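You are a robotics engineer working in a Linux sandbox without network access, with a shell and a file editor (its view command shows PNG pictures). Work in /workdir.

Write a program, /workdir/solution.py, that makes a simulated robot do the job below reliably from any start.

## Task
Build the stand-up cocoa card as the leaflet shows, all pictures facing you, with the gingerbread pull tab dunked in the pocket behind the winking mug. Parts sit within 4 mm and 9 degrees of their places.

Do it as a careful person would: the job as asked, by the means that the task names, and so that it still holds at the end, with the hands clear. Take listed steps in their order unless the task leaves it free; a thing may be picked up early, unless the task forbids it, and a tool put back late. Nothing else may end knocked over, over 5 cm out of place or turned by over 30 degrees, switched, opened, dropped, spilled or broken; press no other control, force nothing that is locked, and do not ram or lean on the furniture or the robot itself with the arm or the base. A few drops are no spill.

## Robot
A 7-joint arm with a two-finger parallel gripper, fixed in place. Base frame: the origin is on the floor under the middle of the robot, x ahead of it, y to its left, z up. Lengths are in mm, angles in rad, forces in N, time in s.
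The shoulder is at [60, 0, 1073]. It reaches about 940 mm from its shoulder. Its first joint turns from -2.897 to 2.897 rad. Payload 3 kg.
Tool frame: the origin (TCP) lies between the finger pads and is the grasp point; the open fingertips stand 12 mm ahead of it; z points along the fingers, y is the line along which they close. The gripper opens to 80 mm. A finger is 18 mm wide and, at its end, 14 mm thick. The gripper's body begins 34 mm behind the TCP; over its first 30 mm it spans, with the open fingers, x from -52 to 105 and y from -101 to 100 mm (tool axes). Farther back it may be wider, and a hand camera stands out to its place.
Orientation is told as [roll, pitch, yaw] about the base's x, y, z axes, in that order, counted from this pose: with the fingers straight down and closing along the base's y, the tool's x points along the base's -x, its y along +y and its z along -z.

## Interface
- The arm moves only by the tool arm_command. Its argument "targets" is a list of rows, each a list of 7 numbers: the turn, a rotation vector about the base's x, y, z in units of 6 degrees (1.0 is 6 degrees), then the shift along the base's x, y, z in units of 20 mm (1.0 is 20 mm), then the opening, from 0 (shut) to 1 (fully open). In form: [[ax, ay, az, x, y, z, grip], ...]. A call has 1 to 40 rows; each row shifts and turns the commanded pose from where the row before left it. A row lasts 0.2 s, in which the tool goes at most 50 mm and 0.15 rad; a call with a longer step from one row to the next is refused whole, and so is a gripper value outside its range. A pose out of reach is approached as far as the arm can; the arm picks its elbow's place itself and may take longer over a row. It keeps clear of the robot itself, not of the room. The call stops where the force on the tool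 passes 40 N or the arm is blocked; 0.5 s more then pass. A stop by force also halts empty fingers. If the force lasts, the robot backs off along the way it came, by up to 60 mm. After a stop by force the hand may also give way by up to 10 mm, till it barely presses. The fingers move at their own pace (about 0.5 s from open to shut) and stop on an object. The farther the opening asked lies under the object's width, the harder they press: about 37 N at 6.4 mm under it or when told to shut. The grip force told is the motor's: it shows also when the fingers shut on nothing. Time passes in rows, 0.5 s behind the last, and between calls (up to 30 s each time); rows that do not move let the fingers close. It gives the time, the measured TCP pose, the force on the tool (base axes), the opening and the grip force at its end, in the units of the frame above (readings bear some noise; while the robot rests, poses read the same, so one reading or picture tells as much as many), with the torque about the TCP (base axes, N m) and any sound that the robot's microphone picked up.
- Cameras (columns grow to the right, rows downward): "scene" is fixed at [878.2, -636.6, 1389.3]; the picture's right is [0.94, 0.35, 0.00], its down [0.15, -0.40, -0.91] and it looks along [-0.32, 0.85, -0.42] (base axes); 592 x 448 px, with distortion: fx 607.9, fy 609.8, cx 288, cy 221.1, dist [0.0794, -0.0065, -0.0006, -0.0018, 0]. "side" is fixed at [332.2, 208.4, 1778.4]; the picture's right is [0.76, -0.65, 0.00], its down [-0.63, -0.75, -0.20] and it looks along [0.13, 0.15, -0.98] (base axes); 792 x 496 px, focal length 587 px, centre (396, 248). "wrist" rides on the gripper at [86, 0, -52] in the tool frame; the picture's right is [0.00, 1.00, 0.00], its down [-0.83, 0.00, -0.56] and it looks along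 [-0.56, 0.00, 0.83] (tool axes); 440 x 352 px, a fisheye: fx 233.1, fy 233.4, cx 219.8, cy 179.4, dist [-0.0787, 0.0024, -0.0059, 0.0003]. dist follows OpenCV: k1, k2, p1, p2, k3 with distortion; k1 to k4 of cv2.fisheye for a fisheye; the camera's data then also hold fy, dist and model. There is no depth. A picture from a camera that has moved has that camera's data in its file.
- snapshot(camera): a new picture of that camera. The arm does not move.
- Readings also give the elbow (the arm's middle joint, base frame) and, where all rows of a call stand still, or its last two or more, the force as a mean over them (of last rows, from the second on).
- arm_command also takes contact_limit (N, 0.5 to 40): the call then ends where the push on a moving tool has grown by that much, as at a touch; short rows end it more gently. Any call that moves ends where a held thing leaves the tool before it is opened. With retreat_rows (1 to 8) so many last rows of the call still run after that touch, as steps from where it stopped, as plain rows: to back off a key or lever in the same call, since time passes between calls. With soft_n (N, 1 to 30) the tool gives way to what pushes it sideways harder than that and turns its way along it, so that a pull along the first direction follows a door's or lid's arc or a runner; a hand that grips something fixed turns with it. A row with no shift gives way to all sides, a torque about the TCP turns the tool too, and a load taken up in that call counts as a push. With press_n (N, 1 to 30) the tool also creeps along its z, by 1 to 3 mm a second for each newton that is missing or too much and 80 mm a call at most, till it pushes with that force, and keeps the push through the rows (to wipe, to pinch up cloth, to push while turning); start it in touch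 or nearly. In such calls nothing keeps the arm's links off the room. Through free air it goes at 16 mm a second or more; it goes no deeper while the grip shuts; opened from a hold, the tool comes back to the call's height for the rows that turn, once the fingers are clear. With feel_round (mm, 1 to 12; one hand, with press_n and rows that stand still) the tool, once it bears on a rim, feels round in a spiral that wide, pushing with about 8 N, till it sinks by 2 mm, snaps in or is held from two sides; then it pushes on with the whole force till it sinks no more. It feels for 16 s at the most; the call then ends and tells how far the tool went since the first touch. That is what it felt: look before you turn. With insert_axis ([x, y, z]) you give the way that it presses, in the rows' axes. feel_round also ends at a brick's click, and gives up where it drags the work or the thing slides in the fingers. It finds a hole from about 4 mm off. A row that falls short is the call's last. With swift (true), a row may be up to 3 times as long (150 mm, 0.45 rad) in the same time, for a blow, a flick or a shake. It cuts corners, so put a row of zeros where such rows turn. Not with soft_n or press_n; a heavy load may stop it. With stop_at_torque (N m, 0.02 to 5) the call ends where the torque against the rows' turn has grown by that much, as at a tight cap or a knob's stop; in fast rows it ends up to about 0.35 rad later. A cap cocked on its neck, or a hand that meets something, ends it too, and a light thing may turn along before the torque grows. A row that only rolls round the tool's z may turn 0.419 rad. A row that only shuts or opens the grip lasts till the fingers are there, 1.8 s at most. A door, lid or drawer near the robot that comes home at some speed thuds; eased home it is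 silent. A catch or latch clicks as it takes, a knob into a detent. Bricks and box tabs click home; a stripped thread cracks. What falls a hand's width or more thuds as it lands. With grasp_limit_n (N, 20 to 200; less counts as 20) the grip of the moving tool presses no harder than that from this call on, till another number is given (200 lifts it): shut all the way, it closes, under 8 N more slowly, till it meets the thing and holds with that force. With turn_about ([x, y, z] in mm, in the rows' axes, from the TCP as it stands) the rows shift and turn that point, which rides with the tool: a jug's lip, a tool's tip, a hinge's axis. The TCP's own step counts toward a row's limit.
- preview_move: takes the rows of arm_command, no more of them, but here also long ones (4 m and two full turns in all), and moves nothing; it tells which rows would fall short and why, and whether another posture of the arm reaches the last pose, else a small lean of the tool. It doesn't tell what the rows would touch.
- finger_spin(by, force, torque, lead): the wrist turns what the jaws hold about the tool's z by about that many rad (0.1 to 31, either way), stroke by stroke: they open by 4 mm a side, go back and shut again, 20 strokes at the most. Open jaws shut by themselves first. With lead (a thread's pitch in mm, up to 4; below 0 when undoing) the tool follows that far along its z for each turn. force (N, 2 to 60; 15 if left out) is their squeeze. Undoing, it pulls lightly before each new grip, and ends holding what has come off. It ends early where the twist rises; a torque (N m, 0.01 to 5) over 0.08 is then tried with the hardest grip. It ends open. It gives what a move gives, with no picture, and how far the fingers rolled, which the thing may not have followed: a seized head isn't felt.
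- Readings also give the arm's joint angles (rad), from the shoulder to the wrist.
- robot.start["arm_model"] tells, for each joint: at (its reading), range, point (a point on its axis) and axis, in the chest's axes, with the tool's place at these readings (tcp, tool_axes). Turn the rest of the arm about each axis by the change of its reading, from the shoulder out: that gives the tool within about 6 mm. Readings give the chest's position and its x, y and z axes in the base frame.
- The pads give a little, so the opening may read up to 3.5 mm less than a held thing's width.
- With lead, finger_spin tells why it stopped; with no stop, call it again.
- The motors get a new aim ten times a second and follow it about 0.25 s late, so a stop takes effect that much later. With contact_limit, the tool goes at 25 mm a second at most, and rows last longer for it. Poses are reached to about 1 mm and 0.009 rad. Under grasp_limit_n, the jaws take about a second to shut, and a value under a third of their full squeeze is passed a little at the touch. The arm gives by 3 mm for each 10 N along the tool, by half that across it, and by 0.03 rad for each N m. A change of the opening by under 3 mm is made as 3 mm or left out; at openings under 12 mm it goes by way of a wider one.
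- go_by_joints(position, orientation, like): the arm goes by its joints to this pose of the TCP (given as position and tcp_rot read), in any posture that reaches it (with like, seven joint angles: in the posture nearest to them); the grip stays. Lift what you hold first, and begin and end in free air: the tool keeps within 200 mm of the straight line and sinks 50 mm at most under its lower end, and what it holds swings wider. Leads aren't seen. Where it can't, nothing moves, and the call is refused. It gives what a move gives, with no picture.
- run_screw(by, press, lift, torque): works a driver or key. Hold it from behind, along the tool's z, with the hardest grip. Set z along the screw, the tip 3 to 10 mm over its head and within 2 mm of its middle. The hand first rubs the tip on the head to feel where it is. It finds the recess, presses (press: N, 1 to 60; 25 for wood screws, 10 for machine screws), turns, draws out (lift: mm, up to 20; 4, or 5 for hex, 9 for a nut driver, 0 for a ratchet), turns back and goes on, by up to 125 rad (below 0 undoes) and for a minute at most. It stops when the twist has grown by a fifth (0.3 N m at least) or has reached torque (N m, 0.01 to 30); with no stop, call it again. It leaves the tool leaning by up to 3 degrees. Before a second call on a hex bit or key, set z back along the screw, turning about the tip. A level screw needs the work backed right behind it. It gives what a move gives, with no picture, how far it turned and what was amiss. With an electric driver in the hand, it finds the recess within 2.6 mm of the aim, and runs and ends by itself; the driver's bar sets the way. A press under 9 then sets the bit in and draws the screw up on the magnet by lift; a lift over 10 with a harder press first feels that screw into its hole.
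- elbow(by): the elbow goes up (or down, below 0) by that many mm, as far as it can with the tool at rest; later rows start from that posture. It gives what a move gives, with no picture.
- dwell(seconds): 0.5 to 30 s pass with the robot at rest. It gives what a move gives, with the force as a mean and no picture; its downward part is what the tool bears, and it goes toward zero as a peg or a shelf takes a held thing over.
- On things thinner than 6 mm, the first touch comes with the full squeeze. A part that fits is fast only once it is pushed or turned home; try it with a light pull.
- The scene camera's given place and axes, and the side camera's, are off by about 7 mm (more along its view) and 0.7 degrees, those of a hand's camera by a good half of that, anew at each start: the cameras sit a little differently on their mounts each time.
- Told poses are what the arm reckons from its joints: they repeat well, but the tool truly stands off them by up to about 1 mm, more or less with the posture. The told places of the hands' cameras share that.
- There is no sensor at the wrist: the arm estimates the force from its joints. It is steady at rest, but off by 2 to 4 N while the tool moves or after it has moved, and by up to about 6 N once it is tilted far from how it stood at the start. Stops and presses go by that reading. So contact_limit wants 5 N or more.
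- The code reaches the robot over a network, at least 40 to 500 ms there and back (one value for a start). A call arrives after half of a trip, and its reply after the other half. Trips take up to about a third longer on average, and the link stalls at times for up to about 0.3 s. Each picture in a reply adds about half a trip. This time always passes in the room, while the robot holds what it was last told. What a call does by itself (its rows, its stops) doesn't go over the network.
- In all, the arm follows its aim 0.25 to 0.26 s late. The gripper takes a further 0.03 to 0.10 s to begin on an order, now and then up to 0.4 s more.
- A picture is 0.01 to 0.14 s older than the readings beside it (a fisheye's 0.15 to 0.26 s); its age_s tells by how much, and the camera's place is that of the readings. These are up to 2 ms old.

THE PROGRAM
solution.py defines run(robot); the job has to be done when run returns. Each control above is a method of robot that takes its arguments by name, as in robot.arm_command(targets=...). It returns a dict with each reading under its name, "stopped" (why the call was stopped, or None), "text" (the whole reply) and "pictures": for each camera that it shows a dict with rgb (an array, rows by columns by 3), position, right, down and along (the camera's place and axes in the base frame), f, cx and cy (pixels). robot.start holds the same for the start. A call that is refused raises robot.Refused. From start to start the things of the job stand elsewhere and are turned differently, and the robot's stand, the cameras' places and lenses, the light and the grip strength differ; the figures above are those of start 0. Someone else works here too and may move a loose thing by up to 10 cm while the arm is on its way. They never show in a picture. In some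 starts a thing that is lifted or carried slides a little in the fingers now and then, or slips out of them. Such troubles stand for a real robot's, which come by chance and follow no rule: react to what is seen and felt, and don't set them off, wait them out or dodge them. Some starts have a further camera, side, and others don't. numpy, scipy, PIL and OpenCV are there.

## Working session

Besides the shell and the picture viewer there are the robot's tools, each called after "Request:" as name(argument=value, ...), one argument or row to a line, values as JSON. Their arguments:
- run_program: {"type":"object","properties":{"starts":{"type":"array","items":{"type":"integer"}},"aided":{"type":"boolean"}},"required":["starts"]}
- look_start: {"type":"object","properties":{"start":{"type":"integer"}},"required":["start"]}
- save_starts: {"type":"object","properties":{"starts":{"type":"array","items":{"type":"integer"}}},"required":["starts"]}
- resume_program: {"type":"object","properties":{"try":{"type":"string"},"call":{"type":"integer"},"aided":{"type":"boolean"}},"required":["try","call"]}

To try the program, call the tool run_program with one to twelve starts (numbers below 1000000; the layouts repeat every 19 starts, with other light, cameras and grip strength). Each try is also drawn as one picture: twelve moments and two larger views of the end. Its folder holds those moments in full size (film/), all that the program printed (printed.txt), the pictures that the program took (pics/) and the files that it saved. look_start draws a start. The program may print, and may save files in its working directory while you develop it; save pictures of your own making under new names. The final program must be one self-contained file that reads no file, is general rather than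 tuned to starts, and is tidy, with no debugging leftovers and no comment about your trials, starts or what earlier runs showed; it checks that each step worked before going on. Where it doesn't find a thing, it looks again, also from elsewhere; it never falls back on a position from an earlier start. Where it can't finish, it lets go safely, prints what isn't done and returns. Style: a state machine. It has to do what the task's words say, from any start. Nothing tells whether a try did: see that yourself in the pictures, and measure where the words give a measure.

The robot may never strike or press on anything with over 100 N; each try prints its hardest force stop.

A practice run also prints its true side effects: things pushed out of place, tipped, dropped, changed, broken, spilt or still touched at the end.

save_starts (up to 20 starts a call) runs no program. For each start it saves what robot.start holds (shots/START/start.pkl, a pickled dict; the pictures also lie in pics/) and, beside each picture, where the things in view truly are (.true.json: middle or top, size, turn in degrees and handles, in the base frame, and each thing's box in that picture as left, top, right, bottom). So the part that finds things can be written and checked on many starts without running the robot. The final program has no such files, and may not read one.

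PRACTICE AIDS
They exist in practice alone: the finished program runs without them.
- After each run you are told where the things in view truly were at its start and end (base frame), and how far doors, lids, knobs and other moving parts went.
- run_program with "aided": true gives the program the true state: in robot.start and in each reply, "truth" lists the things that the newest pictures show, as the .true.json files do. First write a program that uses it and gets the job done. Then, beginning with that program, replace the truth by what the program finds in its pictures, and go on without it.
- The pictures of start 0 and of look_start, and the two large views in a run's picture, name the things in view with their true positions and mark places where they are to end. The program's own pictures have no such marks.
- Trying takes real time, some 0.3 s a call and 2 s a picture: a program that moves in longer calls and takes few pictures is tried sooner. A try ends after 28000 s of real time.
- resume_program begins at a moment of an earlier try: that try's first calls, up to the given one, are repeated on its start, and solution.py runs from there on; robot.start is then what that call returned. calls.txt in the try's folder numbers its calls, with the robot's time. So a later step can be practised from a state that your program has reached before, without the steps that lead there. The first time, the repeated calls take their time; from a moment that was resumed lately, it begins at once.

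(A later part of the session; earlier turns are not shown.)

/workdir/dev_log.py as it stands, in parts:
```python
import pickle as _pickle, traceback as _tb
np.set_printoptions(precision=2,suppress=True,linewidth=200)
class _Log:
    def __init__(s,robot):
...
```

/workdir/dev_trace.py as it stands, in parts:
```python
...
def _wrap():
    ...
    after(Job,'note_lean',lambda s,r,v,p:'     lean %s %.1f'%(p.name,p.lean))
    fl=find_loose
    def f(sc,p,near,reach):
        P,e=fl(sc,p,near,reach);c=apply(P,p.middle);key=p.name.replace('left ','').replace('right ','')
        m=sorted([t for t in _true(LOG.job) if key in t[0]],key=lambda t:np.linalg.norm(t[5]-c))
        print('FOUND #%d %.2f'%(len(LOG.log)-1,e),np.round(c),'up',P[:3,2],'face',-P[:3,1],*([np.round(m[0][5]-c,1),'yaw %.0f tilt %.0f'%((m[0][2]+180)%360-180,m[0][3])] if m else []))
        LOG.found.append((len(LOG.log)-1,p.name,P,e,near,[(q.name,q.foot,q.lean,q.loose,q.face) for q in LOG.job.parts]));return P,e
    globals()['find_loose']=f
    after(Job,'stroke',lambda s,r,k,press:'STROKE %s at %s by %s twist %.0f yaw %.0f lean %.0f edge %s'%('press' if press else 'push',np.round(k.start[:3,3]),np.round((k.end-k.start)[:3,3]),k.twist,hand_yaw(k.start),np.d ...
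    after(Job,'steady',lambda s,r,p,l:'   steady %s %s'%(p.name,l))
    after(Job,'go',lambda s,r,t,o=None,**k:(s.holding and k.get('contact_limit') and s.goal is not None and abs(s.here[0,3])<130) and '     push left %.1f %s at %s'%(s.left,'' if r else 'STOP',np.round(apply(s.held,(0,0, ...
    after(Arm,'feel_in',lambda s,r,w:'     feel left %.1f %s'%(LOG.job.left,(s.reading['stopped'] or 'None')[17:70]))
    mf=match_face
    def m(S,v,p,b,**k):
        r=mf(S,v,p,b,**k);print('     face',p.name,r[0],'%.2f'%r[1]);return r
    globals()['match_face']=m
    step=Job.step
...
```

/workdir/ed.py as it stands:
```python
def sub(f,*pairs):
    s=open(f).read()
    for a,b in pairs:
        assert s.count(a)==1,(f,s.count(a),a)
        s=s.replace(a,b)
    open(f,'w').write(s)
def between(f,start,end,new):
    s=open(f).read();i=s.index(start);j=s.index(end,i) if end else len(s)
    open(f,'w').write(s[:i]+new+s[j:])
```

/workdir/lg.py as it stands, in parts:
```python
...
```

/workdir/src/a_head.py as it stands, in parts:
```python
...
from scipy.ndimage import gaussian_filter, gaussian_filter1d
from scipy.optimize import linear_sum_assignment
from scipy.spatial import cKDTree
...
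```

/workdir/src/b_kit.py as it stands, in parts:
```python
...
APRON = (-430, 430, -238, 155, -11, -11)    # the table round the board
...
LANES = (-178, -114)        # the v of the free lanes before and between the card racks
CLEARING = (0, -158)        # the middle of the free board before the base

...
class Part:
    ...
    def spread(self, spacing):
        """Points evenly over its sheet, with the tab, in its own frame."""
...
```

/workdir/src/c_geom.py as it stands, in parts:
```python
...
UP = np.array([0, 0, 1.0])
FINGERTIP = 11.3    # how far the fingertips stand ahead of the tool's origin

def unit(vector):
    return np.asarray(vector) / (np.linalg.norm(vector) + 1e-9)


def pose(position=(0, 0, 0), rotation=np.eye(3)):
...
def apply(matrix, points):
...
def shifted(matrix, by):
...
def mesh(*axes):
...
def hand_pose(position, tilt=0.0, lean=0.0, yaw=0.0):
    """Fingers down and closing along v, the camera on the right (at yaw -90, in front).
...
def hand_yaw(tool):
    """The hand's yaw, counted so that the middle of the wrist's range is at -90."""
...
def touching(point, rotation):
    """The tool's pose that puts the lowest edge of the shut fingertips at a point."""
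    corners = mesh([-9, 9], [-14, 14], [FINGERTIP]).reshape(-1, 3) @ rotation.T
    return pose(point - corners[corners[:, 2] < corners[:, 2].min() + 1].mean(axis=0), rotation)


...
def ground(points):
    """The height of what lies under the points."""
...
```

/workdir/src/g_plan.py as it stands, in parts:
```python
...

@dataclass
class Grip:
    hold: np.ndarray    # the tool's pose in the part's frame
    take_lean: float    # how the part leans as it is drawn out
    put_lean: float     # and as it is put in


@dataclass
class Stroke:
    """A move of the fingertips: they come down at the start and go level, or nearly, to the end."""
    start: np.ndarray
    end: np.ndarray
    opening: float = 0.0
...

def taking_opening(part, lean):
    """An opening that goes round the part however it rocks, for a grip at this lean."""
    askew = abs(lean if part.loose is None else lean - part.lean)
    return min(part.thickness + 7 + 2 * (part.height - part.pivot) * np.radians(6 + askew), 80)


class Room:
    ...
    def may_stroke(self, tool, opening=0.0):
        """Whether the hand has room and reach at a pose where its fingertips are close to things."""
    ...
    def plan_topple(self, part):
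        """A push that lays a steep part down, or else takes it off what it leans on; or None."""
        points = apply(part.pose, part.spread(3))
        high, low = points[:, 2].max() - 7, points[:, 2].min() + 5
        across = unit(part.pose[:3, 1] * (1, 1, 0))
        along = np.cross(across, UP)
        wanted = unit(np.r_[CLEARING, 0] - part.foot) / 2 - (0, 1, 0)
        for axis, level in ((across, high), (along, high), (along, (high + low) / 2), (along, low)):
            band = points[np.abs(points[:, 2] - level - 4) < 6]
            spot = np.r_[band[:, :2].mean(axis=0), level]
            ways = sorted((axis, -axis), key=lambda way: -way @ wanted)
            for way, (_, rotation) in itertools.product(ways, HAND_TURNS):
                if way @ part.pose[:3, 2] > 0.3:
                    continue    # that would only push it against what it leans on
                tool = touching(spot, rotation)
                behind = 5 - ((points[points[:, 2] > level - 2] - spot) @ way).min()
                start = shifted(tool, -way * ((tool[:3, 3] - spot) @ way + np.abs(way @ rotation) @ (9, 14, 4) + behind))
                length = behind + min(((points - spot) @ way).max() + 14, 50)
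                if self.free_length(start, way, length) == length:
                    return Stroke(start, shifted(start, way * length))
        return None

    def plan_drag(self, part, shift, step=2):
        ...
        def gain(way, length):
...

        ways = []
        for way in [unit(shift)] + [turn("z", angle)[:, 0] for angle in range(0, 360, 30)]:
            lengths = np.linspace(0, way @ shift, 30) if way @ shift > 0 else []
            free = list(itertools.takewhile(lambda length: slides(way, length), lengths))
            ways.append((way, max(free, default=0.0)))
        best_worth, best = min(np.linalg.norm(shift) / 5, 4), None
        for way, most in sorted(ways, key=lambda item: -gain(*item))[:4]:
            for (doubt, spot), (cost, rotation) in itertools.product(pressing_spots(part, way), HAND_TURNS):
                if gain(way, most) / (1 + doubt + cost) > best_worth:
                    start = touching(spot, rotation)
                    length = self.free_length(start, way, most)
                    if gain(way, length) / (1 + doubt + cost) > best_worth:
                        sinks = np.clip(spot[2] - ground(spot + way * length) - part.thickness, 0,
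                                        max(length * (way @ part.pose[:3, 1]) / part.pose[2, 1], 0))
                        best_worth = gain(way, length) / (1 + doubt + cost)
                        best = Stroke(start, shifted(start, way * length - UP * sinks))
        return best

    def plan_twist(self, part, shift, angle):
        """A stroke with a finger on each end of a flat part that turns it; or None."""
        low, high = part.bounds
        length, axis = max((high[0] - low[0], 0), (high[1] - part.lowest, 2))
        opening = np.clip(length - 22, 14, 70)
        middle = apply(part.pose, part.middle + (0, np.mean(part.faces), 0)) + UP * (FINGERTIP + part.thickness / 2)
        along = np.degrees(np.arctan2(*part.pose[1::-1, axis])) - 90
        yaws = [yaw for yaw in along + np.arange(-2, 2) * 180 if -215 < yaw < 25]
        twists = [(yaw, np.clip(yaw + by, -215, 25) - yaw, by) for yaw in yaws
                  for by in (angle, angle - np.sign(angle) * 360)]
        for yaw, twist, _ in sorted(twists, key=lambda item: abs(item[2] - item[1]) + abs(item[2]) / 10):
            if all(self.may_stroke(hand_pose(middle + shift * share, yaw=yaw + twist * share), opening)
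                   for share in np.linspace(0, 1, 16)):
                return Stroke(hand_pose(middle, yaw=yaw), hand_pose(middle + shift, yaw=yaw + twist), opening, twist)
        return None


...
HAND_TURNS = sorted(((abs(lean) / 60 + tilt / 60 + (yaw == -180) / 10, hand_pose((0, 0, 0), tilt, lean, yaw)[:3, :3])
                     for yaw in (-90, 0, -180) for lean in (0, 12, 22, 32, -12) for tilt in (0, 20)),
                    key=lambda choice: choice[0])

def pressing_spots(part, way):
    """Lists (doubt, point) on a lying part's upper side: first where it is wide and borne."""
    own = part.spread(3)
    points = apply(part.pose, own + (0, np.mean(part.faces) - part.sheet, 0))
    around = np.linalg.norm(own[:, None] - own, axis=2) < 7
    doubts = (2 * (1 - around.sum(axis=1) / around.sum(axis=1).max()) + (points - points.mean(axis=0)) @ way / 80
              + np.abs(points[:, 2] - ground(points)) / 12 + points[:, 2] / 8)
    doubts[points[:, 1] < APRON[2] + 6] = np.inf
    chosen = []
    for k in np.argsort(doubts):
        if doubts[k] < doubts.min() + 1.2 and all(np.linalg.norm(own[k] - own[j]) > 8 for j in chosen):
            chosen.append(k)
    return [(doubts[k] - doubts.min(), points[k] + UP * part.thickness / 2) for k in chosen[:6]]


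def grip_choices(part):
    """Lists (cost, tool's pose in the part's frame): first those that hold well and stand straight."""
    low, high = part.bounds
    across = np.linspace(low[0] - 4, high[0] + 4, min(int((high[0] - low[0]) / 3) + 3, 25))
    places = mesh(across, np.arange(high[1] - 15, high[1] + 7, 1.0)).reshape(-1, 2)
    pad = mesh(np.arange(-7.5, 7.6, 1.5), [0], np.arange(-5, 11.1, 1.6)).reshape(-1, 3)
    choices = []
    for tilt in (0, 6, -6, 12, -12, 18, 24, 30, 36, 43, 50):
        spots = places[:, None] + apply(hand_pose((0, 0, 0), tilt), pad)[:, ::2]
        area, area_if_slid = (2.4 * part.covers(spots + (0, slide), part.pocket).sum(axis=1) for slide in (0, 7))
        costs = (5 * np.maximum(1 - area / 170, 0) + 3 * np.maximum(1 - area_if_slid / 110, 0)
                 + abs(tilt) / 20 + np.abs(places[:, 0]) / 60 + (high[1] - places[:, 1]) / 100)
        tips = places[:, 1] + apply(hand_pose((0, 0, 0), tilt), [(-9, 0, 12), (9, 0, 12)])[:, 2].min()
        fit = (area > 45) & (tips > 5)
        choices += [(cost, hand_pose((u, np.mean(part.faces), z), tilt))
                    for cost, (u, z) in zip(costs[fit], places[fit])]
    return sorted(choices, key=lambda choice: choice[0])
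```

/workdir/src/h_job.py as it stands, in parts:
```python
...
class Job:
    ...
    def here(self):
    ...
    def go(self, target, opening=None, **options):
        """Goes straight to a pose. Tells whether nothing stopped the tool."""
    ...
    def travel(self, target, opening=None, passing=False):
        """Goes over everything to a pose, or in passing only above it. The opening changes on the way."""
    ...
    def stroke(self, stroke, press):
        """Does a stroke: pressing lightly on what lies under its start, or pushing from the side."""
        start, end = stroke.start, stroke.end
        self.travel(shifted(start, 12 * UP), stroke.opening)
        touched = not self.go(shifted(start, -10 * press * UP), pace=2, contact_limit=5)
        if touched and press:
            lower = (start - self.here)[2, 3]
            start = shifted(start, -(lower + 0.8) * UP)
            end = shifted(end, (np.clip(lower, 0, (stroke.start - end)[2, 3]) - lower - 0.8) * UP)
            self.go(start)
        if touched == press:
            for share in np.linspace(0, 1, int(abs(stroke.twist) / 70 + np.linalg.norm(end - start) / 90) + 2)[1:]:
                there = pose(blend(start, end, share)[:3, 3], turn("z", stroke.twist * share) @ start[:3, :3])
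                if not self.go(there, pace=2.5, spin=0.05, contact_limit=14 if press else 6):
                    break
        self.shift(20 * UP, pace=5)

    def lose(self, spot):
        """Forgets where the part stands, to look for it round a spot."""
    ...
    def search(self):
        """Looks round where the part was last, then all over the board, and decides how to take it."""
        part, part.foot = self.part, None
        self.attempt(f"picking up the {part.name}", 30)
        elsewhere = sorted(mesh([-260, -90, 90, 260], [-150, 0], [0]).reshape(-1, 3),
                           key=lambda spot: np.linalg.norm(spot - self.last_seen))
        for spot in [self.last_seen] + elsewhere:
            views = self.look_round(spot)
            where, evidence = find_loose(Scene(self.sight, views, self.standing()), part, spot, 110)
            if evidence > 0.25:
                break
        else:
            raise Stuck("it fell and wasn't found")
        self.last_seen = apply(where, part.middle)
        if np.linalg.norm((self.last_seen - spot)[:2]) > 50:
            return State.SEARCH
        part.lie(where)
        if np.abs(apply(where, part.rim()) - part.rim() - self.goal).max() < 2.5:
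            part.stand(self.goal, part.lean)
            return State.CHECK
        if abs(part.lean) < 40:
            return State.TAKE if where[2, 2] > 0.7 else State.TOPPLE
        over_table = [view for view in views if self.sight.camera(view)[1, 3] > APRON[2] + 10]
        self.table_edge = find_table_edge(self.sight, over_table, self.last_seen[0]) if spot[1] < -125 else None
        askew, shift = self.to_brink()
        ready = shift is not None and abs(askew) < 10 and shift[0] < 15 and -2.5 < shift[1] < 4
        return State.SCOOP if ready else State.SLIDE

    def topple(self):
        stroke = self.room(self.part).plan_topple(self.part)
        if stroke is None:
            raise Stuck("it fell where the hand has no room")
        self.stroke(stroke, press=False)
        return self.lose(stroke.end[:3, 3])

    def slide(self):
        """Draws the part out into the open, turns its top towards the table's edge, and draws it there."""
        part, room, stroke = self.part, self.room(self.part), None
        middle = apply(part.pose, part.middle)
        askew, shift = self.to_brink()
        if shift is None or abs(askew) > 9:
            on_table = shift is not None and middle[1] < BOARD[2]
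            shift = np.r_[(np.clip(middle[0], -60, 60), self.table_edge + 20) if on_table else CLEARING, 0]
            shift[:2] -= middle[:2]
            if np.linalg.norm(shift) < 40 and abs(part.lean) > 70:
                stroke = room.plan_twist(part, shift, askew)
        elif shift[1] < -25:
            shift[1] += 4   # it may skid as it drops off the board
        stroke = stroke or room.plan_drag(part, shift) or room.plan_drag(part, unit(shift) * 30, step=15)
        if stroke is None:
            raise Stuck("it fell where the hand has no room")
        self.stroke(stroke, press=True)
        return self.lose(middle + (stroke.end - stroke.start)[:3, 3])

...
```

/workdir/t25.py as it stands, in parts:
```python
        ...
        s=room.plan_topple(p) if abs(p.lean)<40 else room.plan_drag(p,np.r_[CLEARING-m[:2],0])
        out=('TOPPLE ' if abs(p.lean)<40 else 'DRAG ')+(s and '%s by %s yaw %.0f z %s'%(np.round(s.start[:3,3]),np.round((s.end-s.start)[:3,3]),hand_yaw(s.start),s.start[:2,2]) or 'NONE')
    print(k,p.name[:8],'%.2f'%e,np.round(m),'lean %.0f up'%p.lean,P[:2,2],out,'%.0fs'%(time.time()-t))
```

Request:
run_program(
  starts=[2,10],
  aided=true,
)

```text
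start 2: the program ran to its end; ended at 1045 s after 532 calls; force stops 0; side effects: none; picture: runs/027_start2/film.png
truly, at the start (base frame, mm): gingerbread man cutout middle [728.0, 134.0, 764.0], turned -45.0 degrees; tree biscuit cutout middle [701.0, 254.0, 767.0], turned -45.0 degrees; gingerbread girl cutout middle [654.0, 209.0, 766.0], turned -45.0 degrees; candy cane cutout middle [808.0, 147.0, 773.0], turned -45.0 degrees; snowflake cup cutout middle [382.0, 481.0, 770.0], turned -45.0 degrees; marshmallow cup cutout middle [289.0, 573.0, 770.0], turned -45.0 degrees; candy cane cutout middle [689.0, 174.0, 773.0], turned -45.0 degrees; cream topped mug cutout middle [447.0, 529.0, 777.0], turned -45.0 degrees; dotted mug cutout middle [340.0, 636.0, 773.0], turned -45.0 degrees; winking mug cutout middle [398.0, 584.0, 773.0], turned -45.0 degrees; speech bubble cutout middle [774.0, 180.0, 784.0], turned -45.0 degrees; gingerbread pull tab middle [735.0, 216.0, 784.0], turned -45.0 degrees; snowflake backdrop middle [468.0, 652.0, 795.0], turned -45.0 degrees; folded greeting banner middle [810.0, 272.0, 773.0], turned -45.0 degrees
truly, at the end (base frame, mm): gingerbread man cutout middle [646.0, 142.0, 739.0], turned -45.0 degrees; tree biscuit cutout middle [586.0, 324.0, 742.0], turned -45.0 degrees; gingerbread girl cutout middle [654.0, 209.0, 766.0], turned -45.0 degrees; candy cane cutout middle [808.0, 147.0, 773.0], turned -45.0 degrees; snowflake cup cutout middle [382.0, 481.0, 770.0], turned -45.0 degrees; marshmallow cup cutout middle [289.0, 573.0, 770.0], turned -45.0 degrees; candy cane cutout middle [689.0, 174.0, 773.0], turned -45.0 degrees; cream topped mug cutout middle [447.0, 529.0, 777.0], turned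 -45.0 degrees; dotted mug cutout middle [340.0, 636.0, 773.0], turned -45.0 degrees; winking mug cutout middle [398.0, 584.0, 773.0], turned -45.0 degrees; speech bubble cutout middle [774.0, 180.0, 784.0], turned -45.0 degrees; gingerbread pull tab middle [735.0, 215.0, 784.0], turned -45.0 degrees; snowflake backdrop middle [473.0, 657.0, 795.0], turned -45.0 degrees; folded greeting banner middle [810.0, 272.0, 773.0], turned -45.0 degrees; green project board middle [601.0, 417.0, 755.0], turned -45.0 degrees; stepped card base middle [629.0, 446.0, 762.0], turned -45.0 degrees
! #56 gingerbread man CARRY -> SEARCH [ 167. -179.   77.]
! #65 gingerbread man SEARCH -> SEARCH [ 146. -178.  100.]
! #499 gingerbread man SEARCH -> GIVE_UP [ 227. -241.   26.]
! #514 tree biscuit CARRY -> SEARCH [  -4. -114.  112.]
! #523 tree biscuit SEARCH -> SEARCH [ -25. -115.  106.]
Traceback (most recent call last):
  File "solution.py", line 1960, in run
    try: _run(r)
         ~~~~^^^
  File "solution.py", line 1861, in run
    Job(robot).run()
    ~~~~~~~~~~~~~~^^
  File "solution.py", line 1855, in run
    state = self.step(state)
  File "solution.py", line 1921, in st
    r=step(self,s);g=self.grip
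  File "solution.py", line 1835, in step
    return getattr(self, state.name.lower())()
           ~~~~~~~~~~~~~~~~~~~~~~~~~~~~~~~~~^^
  File "solution.py", line 1760, in slide
    shift[:2] -= middle[:2]
numpy._core._exceptions._UFuncOutputCastingError: Cannot cast ufunc 'subtract' output from dtype('float64') to dtype('int64') with casting rule 'same_kind'

start 10: the program ran to its end; ended at 139 s after 81 calls; force stops 0; side effects: none; picture: runs/027_start10/film.png
truly, at the start (base frame, mm): gingerbread man cutout middle [622.0, 99.0, 764.0], turned -45.0 degrees; tree biscuit cutout middle [595.0, 218.0, 767.0], turned -45.0 degrees; gingerbread girl cutout middle [548.0, 173.0, 766.0], turned -45.0 degrees; candy cane cutout middle [702.0, 111.0, 773.0], turned -45.0 degrees; snowflake cup cutout middle [275.0, 446.0, 770.0], turned -45.0 degrees; marshmallow cup cutout middle [183.0, 538.0, 770.0], turned -45.0 degrees; candy cane cutout middle [583.0, 138.0, 773.0], turned -45.0 degrees; cream topped mug cutout middle [340.0, 494.0, 777.0], turned -45.0 degrees; dotted mug cutout middle [234.0, 600.0, 773.0], turned -45.0 degrees; winking mug cutout middle [292.0, 549.0, 773.0], turned -45.0 degrees; speech bubble cutout middle [668.0, 145.0, 784.0], turned -45.0 degrees; gingerbread pull tab middle [629.0, 181.0, 784.0], turned -45.0 degrees; snowflake backdrop middle [362.0, 617.0, 795.0], turned -45.0 degrees; folded greeting banner middle [704.0, 237.0, 773.0], turned -45.0 degrees
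truly, at the end (base frame, mm): gingerbread man cutout middle [380.0, 367.0, 742.0], turned -130.0 degrees; tree biscuit cutout middle [595.0, 218.0, 767.0], turned -45.0 degrees; gingerbread girl cutout middle [548.0, 173.0, 766.0], turned -45.0 degrees; candy cane cutout middle [702.0, 111.0, 773.0], turned -45.0 degrees; snowflake cup cutout middle [275.0, 446.0, 770.0], turned -45.0 degrees; marshmallow cup cutout middle [183.0, 538.0, 770.0], turned -45.0 degrees; candy cane cutout middle [583.0, 138.0, 773.0], turned -45.0 degrees; cream topped mug cutout middle [340.0, 494.0, 777.0], turned -45.0 degrees; dotted mug cutout middle [234.0, 600.0, 773.0], turned -45.0 degrees; winking mug cutout middle [292.0, 549.0, 773.0], turned -45.0 degrees; speech bubble cutout middle [668.0, 145.0, 784.0], turned -45.0 degrees; gingerbread pull tab middle [629.0, 181.0, 784.0], turned -45.0 degrees; snowflake backdrop middle [367.0, 622.0, 795.0], turned -45.0 degrees; folded greeting banner middle [704.0, 237.0, 773.0], turned -45.0 degrees; green project board middle [495.0, 382.0, 755.0], turned -45.0 degrees; stepped card base middle [523.0, 410.0, 762.0], turned -45.0 degrees
! #57 gingerbread man CARRY -> SEARCH [ -72. -114.   76.]
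Traceback (most recent call last):
  File "solution.py", line 1960, in run
    try: _run(r)
         ~~~~^^^
  File "solution.py", line 1861, in run
    Job(robot).run()
    ~~~~~~~~~~~~~~^^
  File "solution.py", line 1855, in run
    state = self.step(state)
  File "solution.py", line 1921, in st
    r=step(self,s);g=self.grip
  File "solution.py", line 1835, in step
    return getattr(self, state.name.lower())()
           ~~~~~~~~~~~~~~~~~~~~~~~~~~~~~~~~~^^
  File "solution.py", line 1760, in slide
    shift[:2] -= middle[:2]
numpy._core._exceptions._UFuncOutputCastingError: Cannot cast ufunc 'subtract' output from dtype('float64') to dtype('int64') with casting rule 'same_kind'
```

```bash
cd /workdir && sed -i 's/^CLEARING = (0, -158)        #/CLEARING = (0.0, -158.0)    #/' src/b_kit.py && grep -v '^  #' runs/027_start2/trace.txt | head -30 | cut -c1-170; grep -v '^  #' runs/027_start10/trace.txt | head -6 | cut -c1-170; sed -n 8,16p runs/027_start2/trace.txt
```

```text
     lean backdrop 4.4
   steady backdrop -5.0
[289.5, 184.6, 184.6, -200.0, -330.1, 236.9, 339.8, -185.3, -335.3, -258.7, 237.0, 289.4, -260.5, 249.8] [-3.19 -3.63 -3.8  -3.84 -0.63 -8.28]
     lean gingerbread man -0.4
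TOOK gingerbread man [-0.5  0.  35.6] tilt 0 4.0 0.0 w 1.6 24.8
! #56 gingerbread man CARRY -> SEARCH [ 167. -179.   77.]
FOUND #65 2.87 [ 226. -198.   -0.] up [-0.01 -0.89 -0.46] face [ 0.05  0.45 -0.89] [-1.7 -2.  -1. ] yaw 0 tilt 118
! #65 gingerbread man SEARCH -> SEARCH [ 146. -178.  100.]
FOUND #73 2.62 [ 226. -198.   -0.] up [-0.   -0.89 -0.46] face [ 0.03  0.46 -0.88] [ 0.7 -1.3 -1.1] yaw 0 tilt 118
STROKE press at [ 226. -209.    7.] by [  0. -32.  -4.] twist 0 yaw -90 lean 0 edge -238.8
FOUND #88 2.67 [ 225. -198.   -0.] up [ 0.   -0.89 -0.46] face [ 0.04  0.46 -0.89] [ 1.2 -1.3 -1. ] yaw 0 tilt 118
STROKE press at [ 226. -209.    7.] by [  0. -32.  -4.] twist 0 yaw -90 lean 0 edge -238.9
FOUND #103 2.67 [ 225. -198.   -0.] up [ 0.   -0.89 -0.46] face [ 0.04  0.46 -0.89] [-1.3 -2.2 -1.1] yaw 0 tilt 118
STROKE press at [ 226. -209.    7.] by [  0. -32.  -4.] twist 0 yaw -90 lean 0 edge -238.9
FOUND #118 2.73 [ 226. -199.   -0.] up [-0.01 -0.9  -0.44] face [ 0.05  0.44 -0.9 ] [ 0.6 -0.6 -0.9] yaw -1 tilt 117
STROKE press at [ 226. -209.    7.] by [  0. -31.  -4.] twist 0 yaw -90 lean 0 edge -238.8
FOUND #133 2.77 [ 226. -199.   -0.] up [-0.02 -0.9  -0.44] face [ 0.02  0.44 -0.9 ] [ 0.3 -0.6 -0.8] yaw -1 tilt 117
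STROKE press at [ 226. -209.    7.] by [  0. -31.  -4.] twist 0 yaw -90 lean 0 edge -238.8
FOUND #148 2.71 [ 226. -199.   -0.] up [-0.01 -0.9  -0.44] face [ 0.02  0.44 -0.9 ] [-1.4 -2.3 -0.9] yaw 0 tilt 117
STROKE press at [ 226. -210.    7.] by [  0. -32.  -4.] twist 0 yaw -90 lean 0 edge -239.0
FOUND #163 2.68 [ 226. -199.   -1.] up [-0.01 -0.89 -0.45] face [ 0.05  0.45 -0.89] [-1.7 -2.  -0.8] yaw 0 tilt 117
STROKE press at [ 226. -210.    7.] by [  0. -32.  -4.] twist 0 yaw -90 lean 0 edge -239.0
FOUND #178 2.77 [ 226. -199.   -1.] up [-0.   -0.9  -0.45] face [ 0.04  0.45 -0.89] [ 0.8 -1.  -0.7] yaw 0 tilt 116
STROKE press at [ 227. -210.    6.] by [  0. -31.  -4.] twist 0 yaw -90 lean 0 edge -238.9
FOUND #193 2.83 [ 226. -200.   -1.] up [ 0.   -0.9  -0.44] face [ 0.03  0.44 -0.9 ] [-1.7 -1.7 -0.6] yaw 0 tilt 116
STROKE press at [ 227. -210.    6.] by [  0. -31.  -4.] twist 0 yaw -90 lean 0 edge -238.9
FOUND #208 2.65 [ 226. -200.   -1.] up [-0.   -0.9  -0.44] face [ 0.03  0.44 -0.9 ] [-1.3 -1.7 -0.5] yaw 0 tilt 116
STROKE press at [ 226. -210.    6.] by [  0. -31.  -4.] twist 0 yaw -90 lean 0 edge -239.0
FOUND #223 2.80 [ 226. -200.   -1.] up [ 0.   -0.9  -0.44] face [ 0.02  0.44 -0.9 ] [ 1.1 -0.7 -0.5] yaw 0 tilt 116
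STROKE press at [ 227. -210.    6.] by [  0. -31.  -4.] twist 0 yaw -90 lean 0 edge -238.9
     lean backdrop 4.1
   steady backdrop -5.0
[289.5, 184.8, 184.7, -200.2, -330.1, 236.8, 339.8, -185.3, -335.0, -257.7, 236.9, 289.5, -260.6, 249.8] [-3.19  0.54  2.1  -0.95  6.04 -2.67]
     lean gingerbread man -0.7
TOOK gingerbread man [-0.2  0.  36. ] tilt 0 4.0 0.0 w 1.1 38.8
! #57 gingerbread man CARRY -> SEARCH [ -72. -114.   76.]
  #27 t43 [0.67] [ 210.1 -166.6  111.4] 
  #29 t45 [0.67] [ 320.9 -166.5  111.8] 
  #31 t47 [0.58] [250.2 -32.  112.4] 
  #35 t57 [0.73 0.75] [-258.7   35.   126.8] 
     lean backdrop 4.4
   steady backdrop -5.0
[289.5, 184.6, 184.6, -200.0, -330.1, 236.9, 339.8, -185.3, -335.3, -258.7, 237.0, 289.4, -260.5, 249.8] [-3.19 -3.63 -3.8  -3.84 -0.63 -8.28]
  #48 t80 [0.73] [ 290.4 -155.3   65.2] stand true-est [ 1.1 -0.6 -0.5] yaw 0 tilt 0
     lean gingerbread man -0.4
```

```bash
cd /workdir && python3 lg.py 027_start2 73 84; ls runs/027_start2/pics | sed -n '14,24p'
```

```text
73 snap gingerbread man
74 r15 g0 d [-19.8 -11.4   0. ] [ 226.  -209.6  100.1] F [-0.   2.1 -1.6] w 0.0 
75 r4 g0 d [  0.    0.  -81.3] [ 225.8 -209.8   18.2] F [-0.   1.3 -0.4] w 0.0 
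76 r11 g0 d [  0.   0. -22.] [ 226.2 -209.6   12. ] F [ 1.1 -0.3 -0.3] w 0.0 in row 6:
77 r1 g0 d [-0.1  0.9 -0.8] [ 226.4 -209.6   11.8] F [ 3.1 -0.4  2.1] w 0.0 
78 r14 g0 d [  0.  -32.3  -4.4] [ 225.8 -240.5    6.8] F [-0.1  1.8 -0.5] w 0.0 
79 r4 g0 d [ 0.  0. 20.] [ 225.3 -240.    26.9] F [ 0.6  0.3 -0.8] w 0.0 
80 r4 g0 d [ 0.   0.  73.1] [ 225.4 -240.7   99.8] F [ 1.4  0.4 -1.5] w 0.0 
81 r15 g80 d [-20.4  26.5   0. ] [ 205.1 -213.8   99.8] F [ 0.1 -0.1  0.5] w 79.9 
82 snap gingerbread man
83 r10 g80 d [ 12.4 -16.4   0. ] [ 215.2 -231.   100.1] F [0.5 1.5 0.5] w 79.9 
006_wrist.png
008_wrist.json
008_wrist.png
011_wrist.json
011_wrist.png
015_wrist.json
015_wrist.png
018_wrist.json
018_wrist.png
021_wrist.json
021_wrist.png
```

```bash
cd /workdir && python3 - <<'E'
from ed import *
G='src/g_plan.py';J='src/h_job.py'
between(G,'@dataclass\nclass Stroke','def taking_opening','''@dataclass
class Stroke:
    """A move of the fingertips: they come down at the first of the poses and go through the others."""
    poses: list
    opening: float = 0.0

    @property
    def shift(self):
        return (self.poses[-1] - self.poses[0])[:3, 3]


''')
sub(G,("return Stroke(start, shifted(start, way * length))","return Stroke([start, shifted(start, way * length)])"),
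('''            for (doubt, spot), (cost, rotation) in itertools.product(pressing_spots(part, way), HAND_TURNS):''',
'''            for (doubt, spot), (cost, rotation) in itertools.product(pressing_spots(part, way * most), HAND_TURNS):'''),
('''                    start = touching(spot, rotation)
''','''                    start = pressing(touching(spot, rotation), points, part.thickness)
'''))
between(G,'                        sinks = np.clip','    def plan_twist','''                        best_worth, best = gain(way, length) / (1 + doubt + cost), (start, way * length)
        return best and self.follow_ground(*best, points, part.thickness)

    def follow_ground(self, start, shift, points, thickness):
        """A drag that sinks as the part under it does, and ends soon after that drops off an edge."""
        poses, dropped = [start], 0
        for by in np.linspace(0 * shift, shift, int(np.linalg.norm(shift) / 4) + 2)[1:]:
            level = shifted(start, by + (poses[-1] - start)[2, 3] * UP)
            tool = pressing(level, points + by, thickness)
            dropped += dropped > 0 or (level - tool)[2, 3] > 3.2
            tool = level if dropped else tool
            if dropped > 3 or not self.may_stroke(tool):
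                break
            poses.append(tool)
        bends = np.abs(np.diff([tool[2, 3] for tool in poses], 2)) > 0.05
        return Stroke([start] + list(itertools.compress(poses[1:-1], bends)) + poses[-1:])

''')
sub(G,('''            if all(self.may_stroke(hand_pose(middle + shift * share, yaw=yaw + twist * share), opening)
                   for share in np.linspace(0, 1, 16)):
                return Stroke(hand_pose(middle, yaw=yaw), hand_pose(middle + shift, yaw=yaw + twist), opening, twist)
''','''            poses = [hand_pose(middle + shift * share, yaw=yaw + twist * share) for share in np.linspace(0, 1, 13)]
            if all(self.may_stroke(tool, opening) for tool in poses):
                return Stroke(poses[::4], opening)
'''),
('''def pressing_spots(part, way):
    """Lists (doubt, point) on a lying part's upper side: first where it is wide and borne."""
    own = part.spread(3)
    points = apply(part.pose, own + (0, np.mean(part.faces) - part.sheet, 0))
''','''def pressing(tool, points, thickness):
    """The pose, raised or lowered till the fingertips press a part with these points on the ground."""
    borne = points[points[:, 1] > APRON[2]] - tool[:3, 3]
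    corners = FINGERTIPS @ tool[:3, :3].T
    # The unknowns are the two slopes and the height of the part's underside, and the tool's height.
    rows = np.vstack([np.insert(-borne[:, :2], [2, 2], (-1, 0), axis=1), np.insert(corners[:, :2], [2, 2], (1, -1), axis=1)])
    limits = np.r_[-ground(borne + tool[:3, 3]), corners[:, 2] - thickness]
    height = linprog((0, 0, 0, 1), rows, limits, bounds=[(-1, 1), (-1, 1), (-50, 100), (-50, 100)]).fun
    return shifted(tool, (height - tool[2, 3]) * UP)


def pressing_spots(part, shift):
    """Lists (doubt, point) on a lying part to drag it by: first where it is wide and borne, and trails."""
    own = part.spread(3)
    points = apply(part.pose, own)
'''))
between(G,'    doubts = (2 * (1 - around','def grip_choices','''    doubts = (2 * (1 - around.sum(axis=1) / around.sum(axis=1).max()) + points @ unit(shift) / 60
              + np.abs(points[:, 2] - ground(points)) / 8 - points[:, 2] / 30)
    doubts[points[:, 1] + min(shift[1], 0) < APRON[2] + 5] = np.inf
    chosen = []
    for k in np.argsort(doubts):
        if doubts[k] < doubts.min() + 1.5 and all(np.linalg.norm(own[k] - own[j]) > 7 for j in chosen):
            chosen.append(k)
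    return [(doubts[k] - doubts.min(), points[k]) for k in chosen[:7]]


''')
sub('src/c_geom.py',("    corners = mesh([-9, 9], [-14, 14], [FINGERTIP]).reshape(-1, 3) @ rotation.T\n","    corners = FINGERTIPS @ rotation.T\n"),
("origin\n\n\ndef unit","origin\nFINGERTIPS = np.array([(x, y, FINGERTIP) for x in (-9, 9) for y in (-14, 14)])  # their corners, shut\n\n\ndef unit"))
sub('src/a_head.py',("import linear_sum_assignment","import linear_sum_assignment, linprog"))
between(J,"        start, end = stroke.start, stroke.end","        self.shift(20 * UP","""        start = stroke.poses[0]
        self.travel(shifted(start, 20 * UP), stroke.opening)
        if self.go(shifted(start, -8 * press * UP), pace=2, contact_limit=5) != press:
            touch = self.here[2, 3]
            for tool in stroke.poses:
                if press:
                    lift = min(max(touch - start[2, 3], -1.5), touch - tool[2, 3])
                    tool = shifted(tool, (lift - 1.5) * UP)
                if not self.go(tool, pace=2.5, spin=0.05, contact_limit=15 if press else 6):
                    break
""")
sub(J,("self.lose(stroke.end[:3, 3])","self.lose(stroke.poses[-1][:3, 3])"),("self.lose(middle + (stroke.end - stroke.start)[:3, 3])","self.lose(middle + stroke.shift)"))
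sub('dev_trace.py',("np.round(k.start[:3,3]),np.round((k.end-k.start)[:3,3]),k.twist,hand_yaw(k.start),np.degrees(np.arcsin(k.start[1,2]))","np.round(k.poses[0][:3,3]),np.round(k.shift),hand_yaw(k.poses[-1])-hand_yaw(k.poses[0]),hand_yaw(k.poses[0]),np.degrees(np.arcsin(k.poses[0][1,2]))"))
s=open('t25.py').read().replace("s.start[:3,3]","s.poses[0][:3,3]").replace("(s.end-s.start)[:3,3]","s.shift").replace("hand_yaw(s.start),s.start[:2,2]","hand_yaw(s.poses[0]),[round(t[2,3],1) for t in s.poses]");open('t25.py','w').write(s)
E
sed -i 's/picking up the {part.name}", 30/picking up the {part.name}", 14/' src/h_job.py
python3 build.py dev_trace.py dev_log.py dev_cfg.py dev_drop.py && python3 t25.py | grep DRAG | sed 's/np.float64//g' | cut -c1-190
```

```text
0 gingerbr 2.60 [ 67. -56.  13.] lean -62 up [0.01 0.88] DRAG [ 68. -50.  27.] by [-13. -20.   0.] yaw -90 z [(27.3), (27.3)] 0s
4 tree bis 2.98 [ -3. -63.  11.] lean -69 up [0.   0.93] DRAG [ -6. -51.  27.] by [  1. -20.   0.] yaw -90 z [(27.3), (27.3)] 0s
6 cream to 1.96 [-140.  -40.    9.] lean -75 up [-0.89  0.39] DRAG NONE 2s
7 pull tab 2.12 [ 48. -49.  18.] lean -63 up [-0.    0.89] DRAG [ 44. -13.  47.] by [ -8. -18.  -1.] yaw 0 z [(47.0), (47.0), (45.9), (45.9)] 0s
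8 banner 2.12 [ 246. -109.    1.] lean -73 up [ 0.   -0.96] DRAG [ 294. -112.   20.] by [-246.    0.    0.] yaw -90 z [(19.9), (19.9)] 0s
9 gingerbr 3.15 [ 68. -84.   2.] lean -87 up [0.01 1.  ] DRAG [ 69. -80.  13.] by [-68. -74.   0.] yaw -90 z [(13.3), (13.3)] 0s
10 left can 3.29 [ -99. -142.    2.] lean 88 up [ 0.01 -1.  ] DRAG [ -97. -124.   13.] by [ 99. -16.   0.] yaw -90 z [(13.3), (13.3)] 0s
11 dotted m 1.77 [-241. -141.   14.] lean 87 up [ 0. -1.] DRAG [-256. -144.   26.] by [118.  -9.   0.] yaw -90 z [(26.3), (26.3)] 0s
13 gingerbr 3.57 [  -6. -133.    1.] lean 85 up [-0.01 -1.  ] DRAG [  -5. -126.   13.] by [  6. -25.   0.] yaw -90 z [(13.3), (13.3)] 0s
15 right ca 2.88 [ 97. -80.   6.] lean -81 up [-0.    0.99] DRAG [ 99. -58.  23.] by [-12. -10.  -0.] yaw -90 z [(22.8), (22.4), (22.4)] 0s
16 winking  2.59 [-59. -83.   6.] lean -82 up [0. 1.] DRAG [-45. -71.  20.] by [ 59. -75.   0.] yaw -90 z [(19.5), (19.5)] 0s
18 marshmal 2.54 [ 17. -50.  16.] lean -89 up [-0.  1.] DRAG [ 32. -44.  27.] by [ -6. -35.  -2.] yaw 0 z [(27.3), (27.3), (24.9), (24.9)] 1s
19 cream to 2.18 [-97. -61.  13.] lean -71 up [0.15 0.94] DRAG [-104.  -46.   30.] by [ 25. -25.  -4.] yaw -90 z [(29.8), (29.3), (28.5), (27.2), (26.6), (26.1), (26.1)] 0s
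20 pull tab 1.50 [ 51. -48.  19.] lean -61 up [-0.08  0.89] DRAG [ 45. -12.  47.] by [-10. -21.  -3.] yaw 0 z [(47.0), (47.0), (46.5), (44.3), (44.3)] 1s
21 banner 2.66 [252. -23.   4.] lean -75 up [0.   0.97] DRAG [300. -26.  18.] by [-62. -33.   0.] yaw -90 z [(18.3), (18.3)] 0s
24 right ca 0.70 [239. -97.  22.] lean 40 up [0.01 0.65] DRAG NONE 2s
25 winking  2.87 [-141.  -85.   12.] lean -77 up [-0.06  1.  ] DRAG [-156.  -80.   32.] by [18. -9.  0.] yaw -90 z [(32.5), (32.5)] 0s
```

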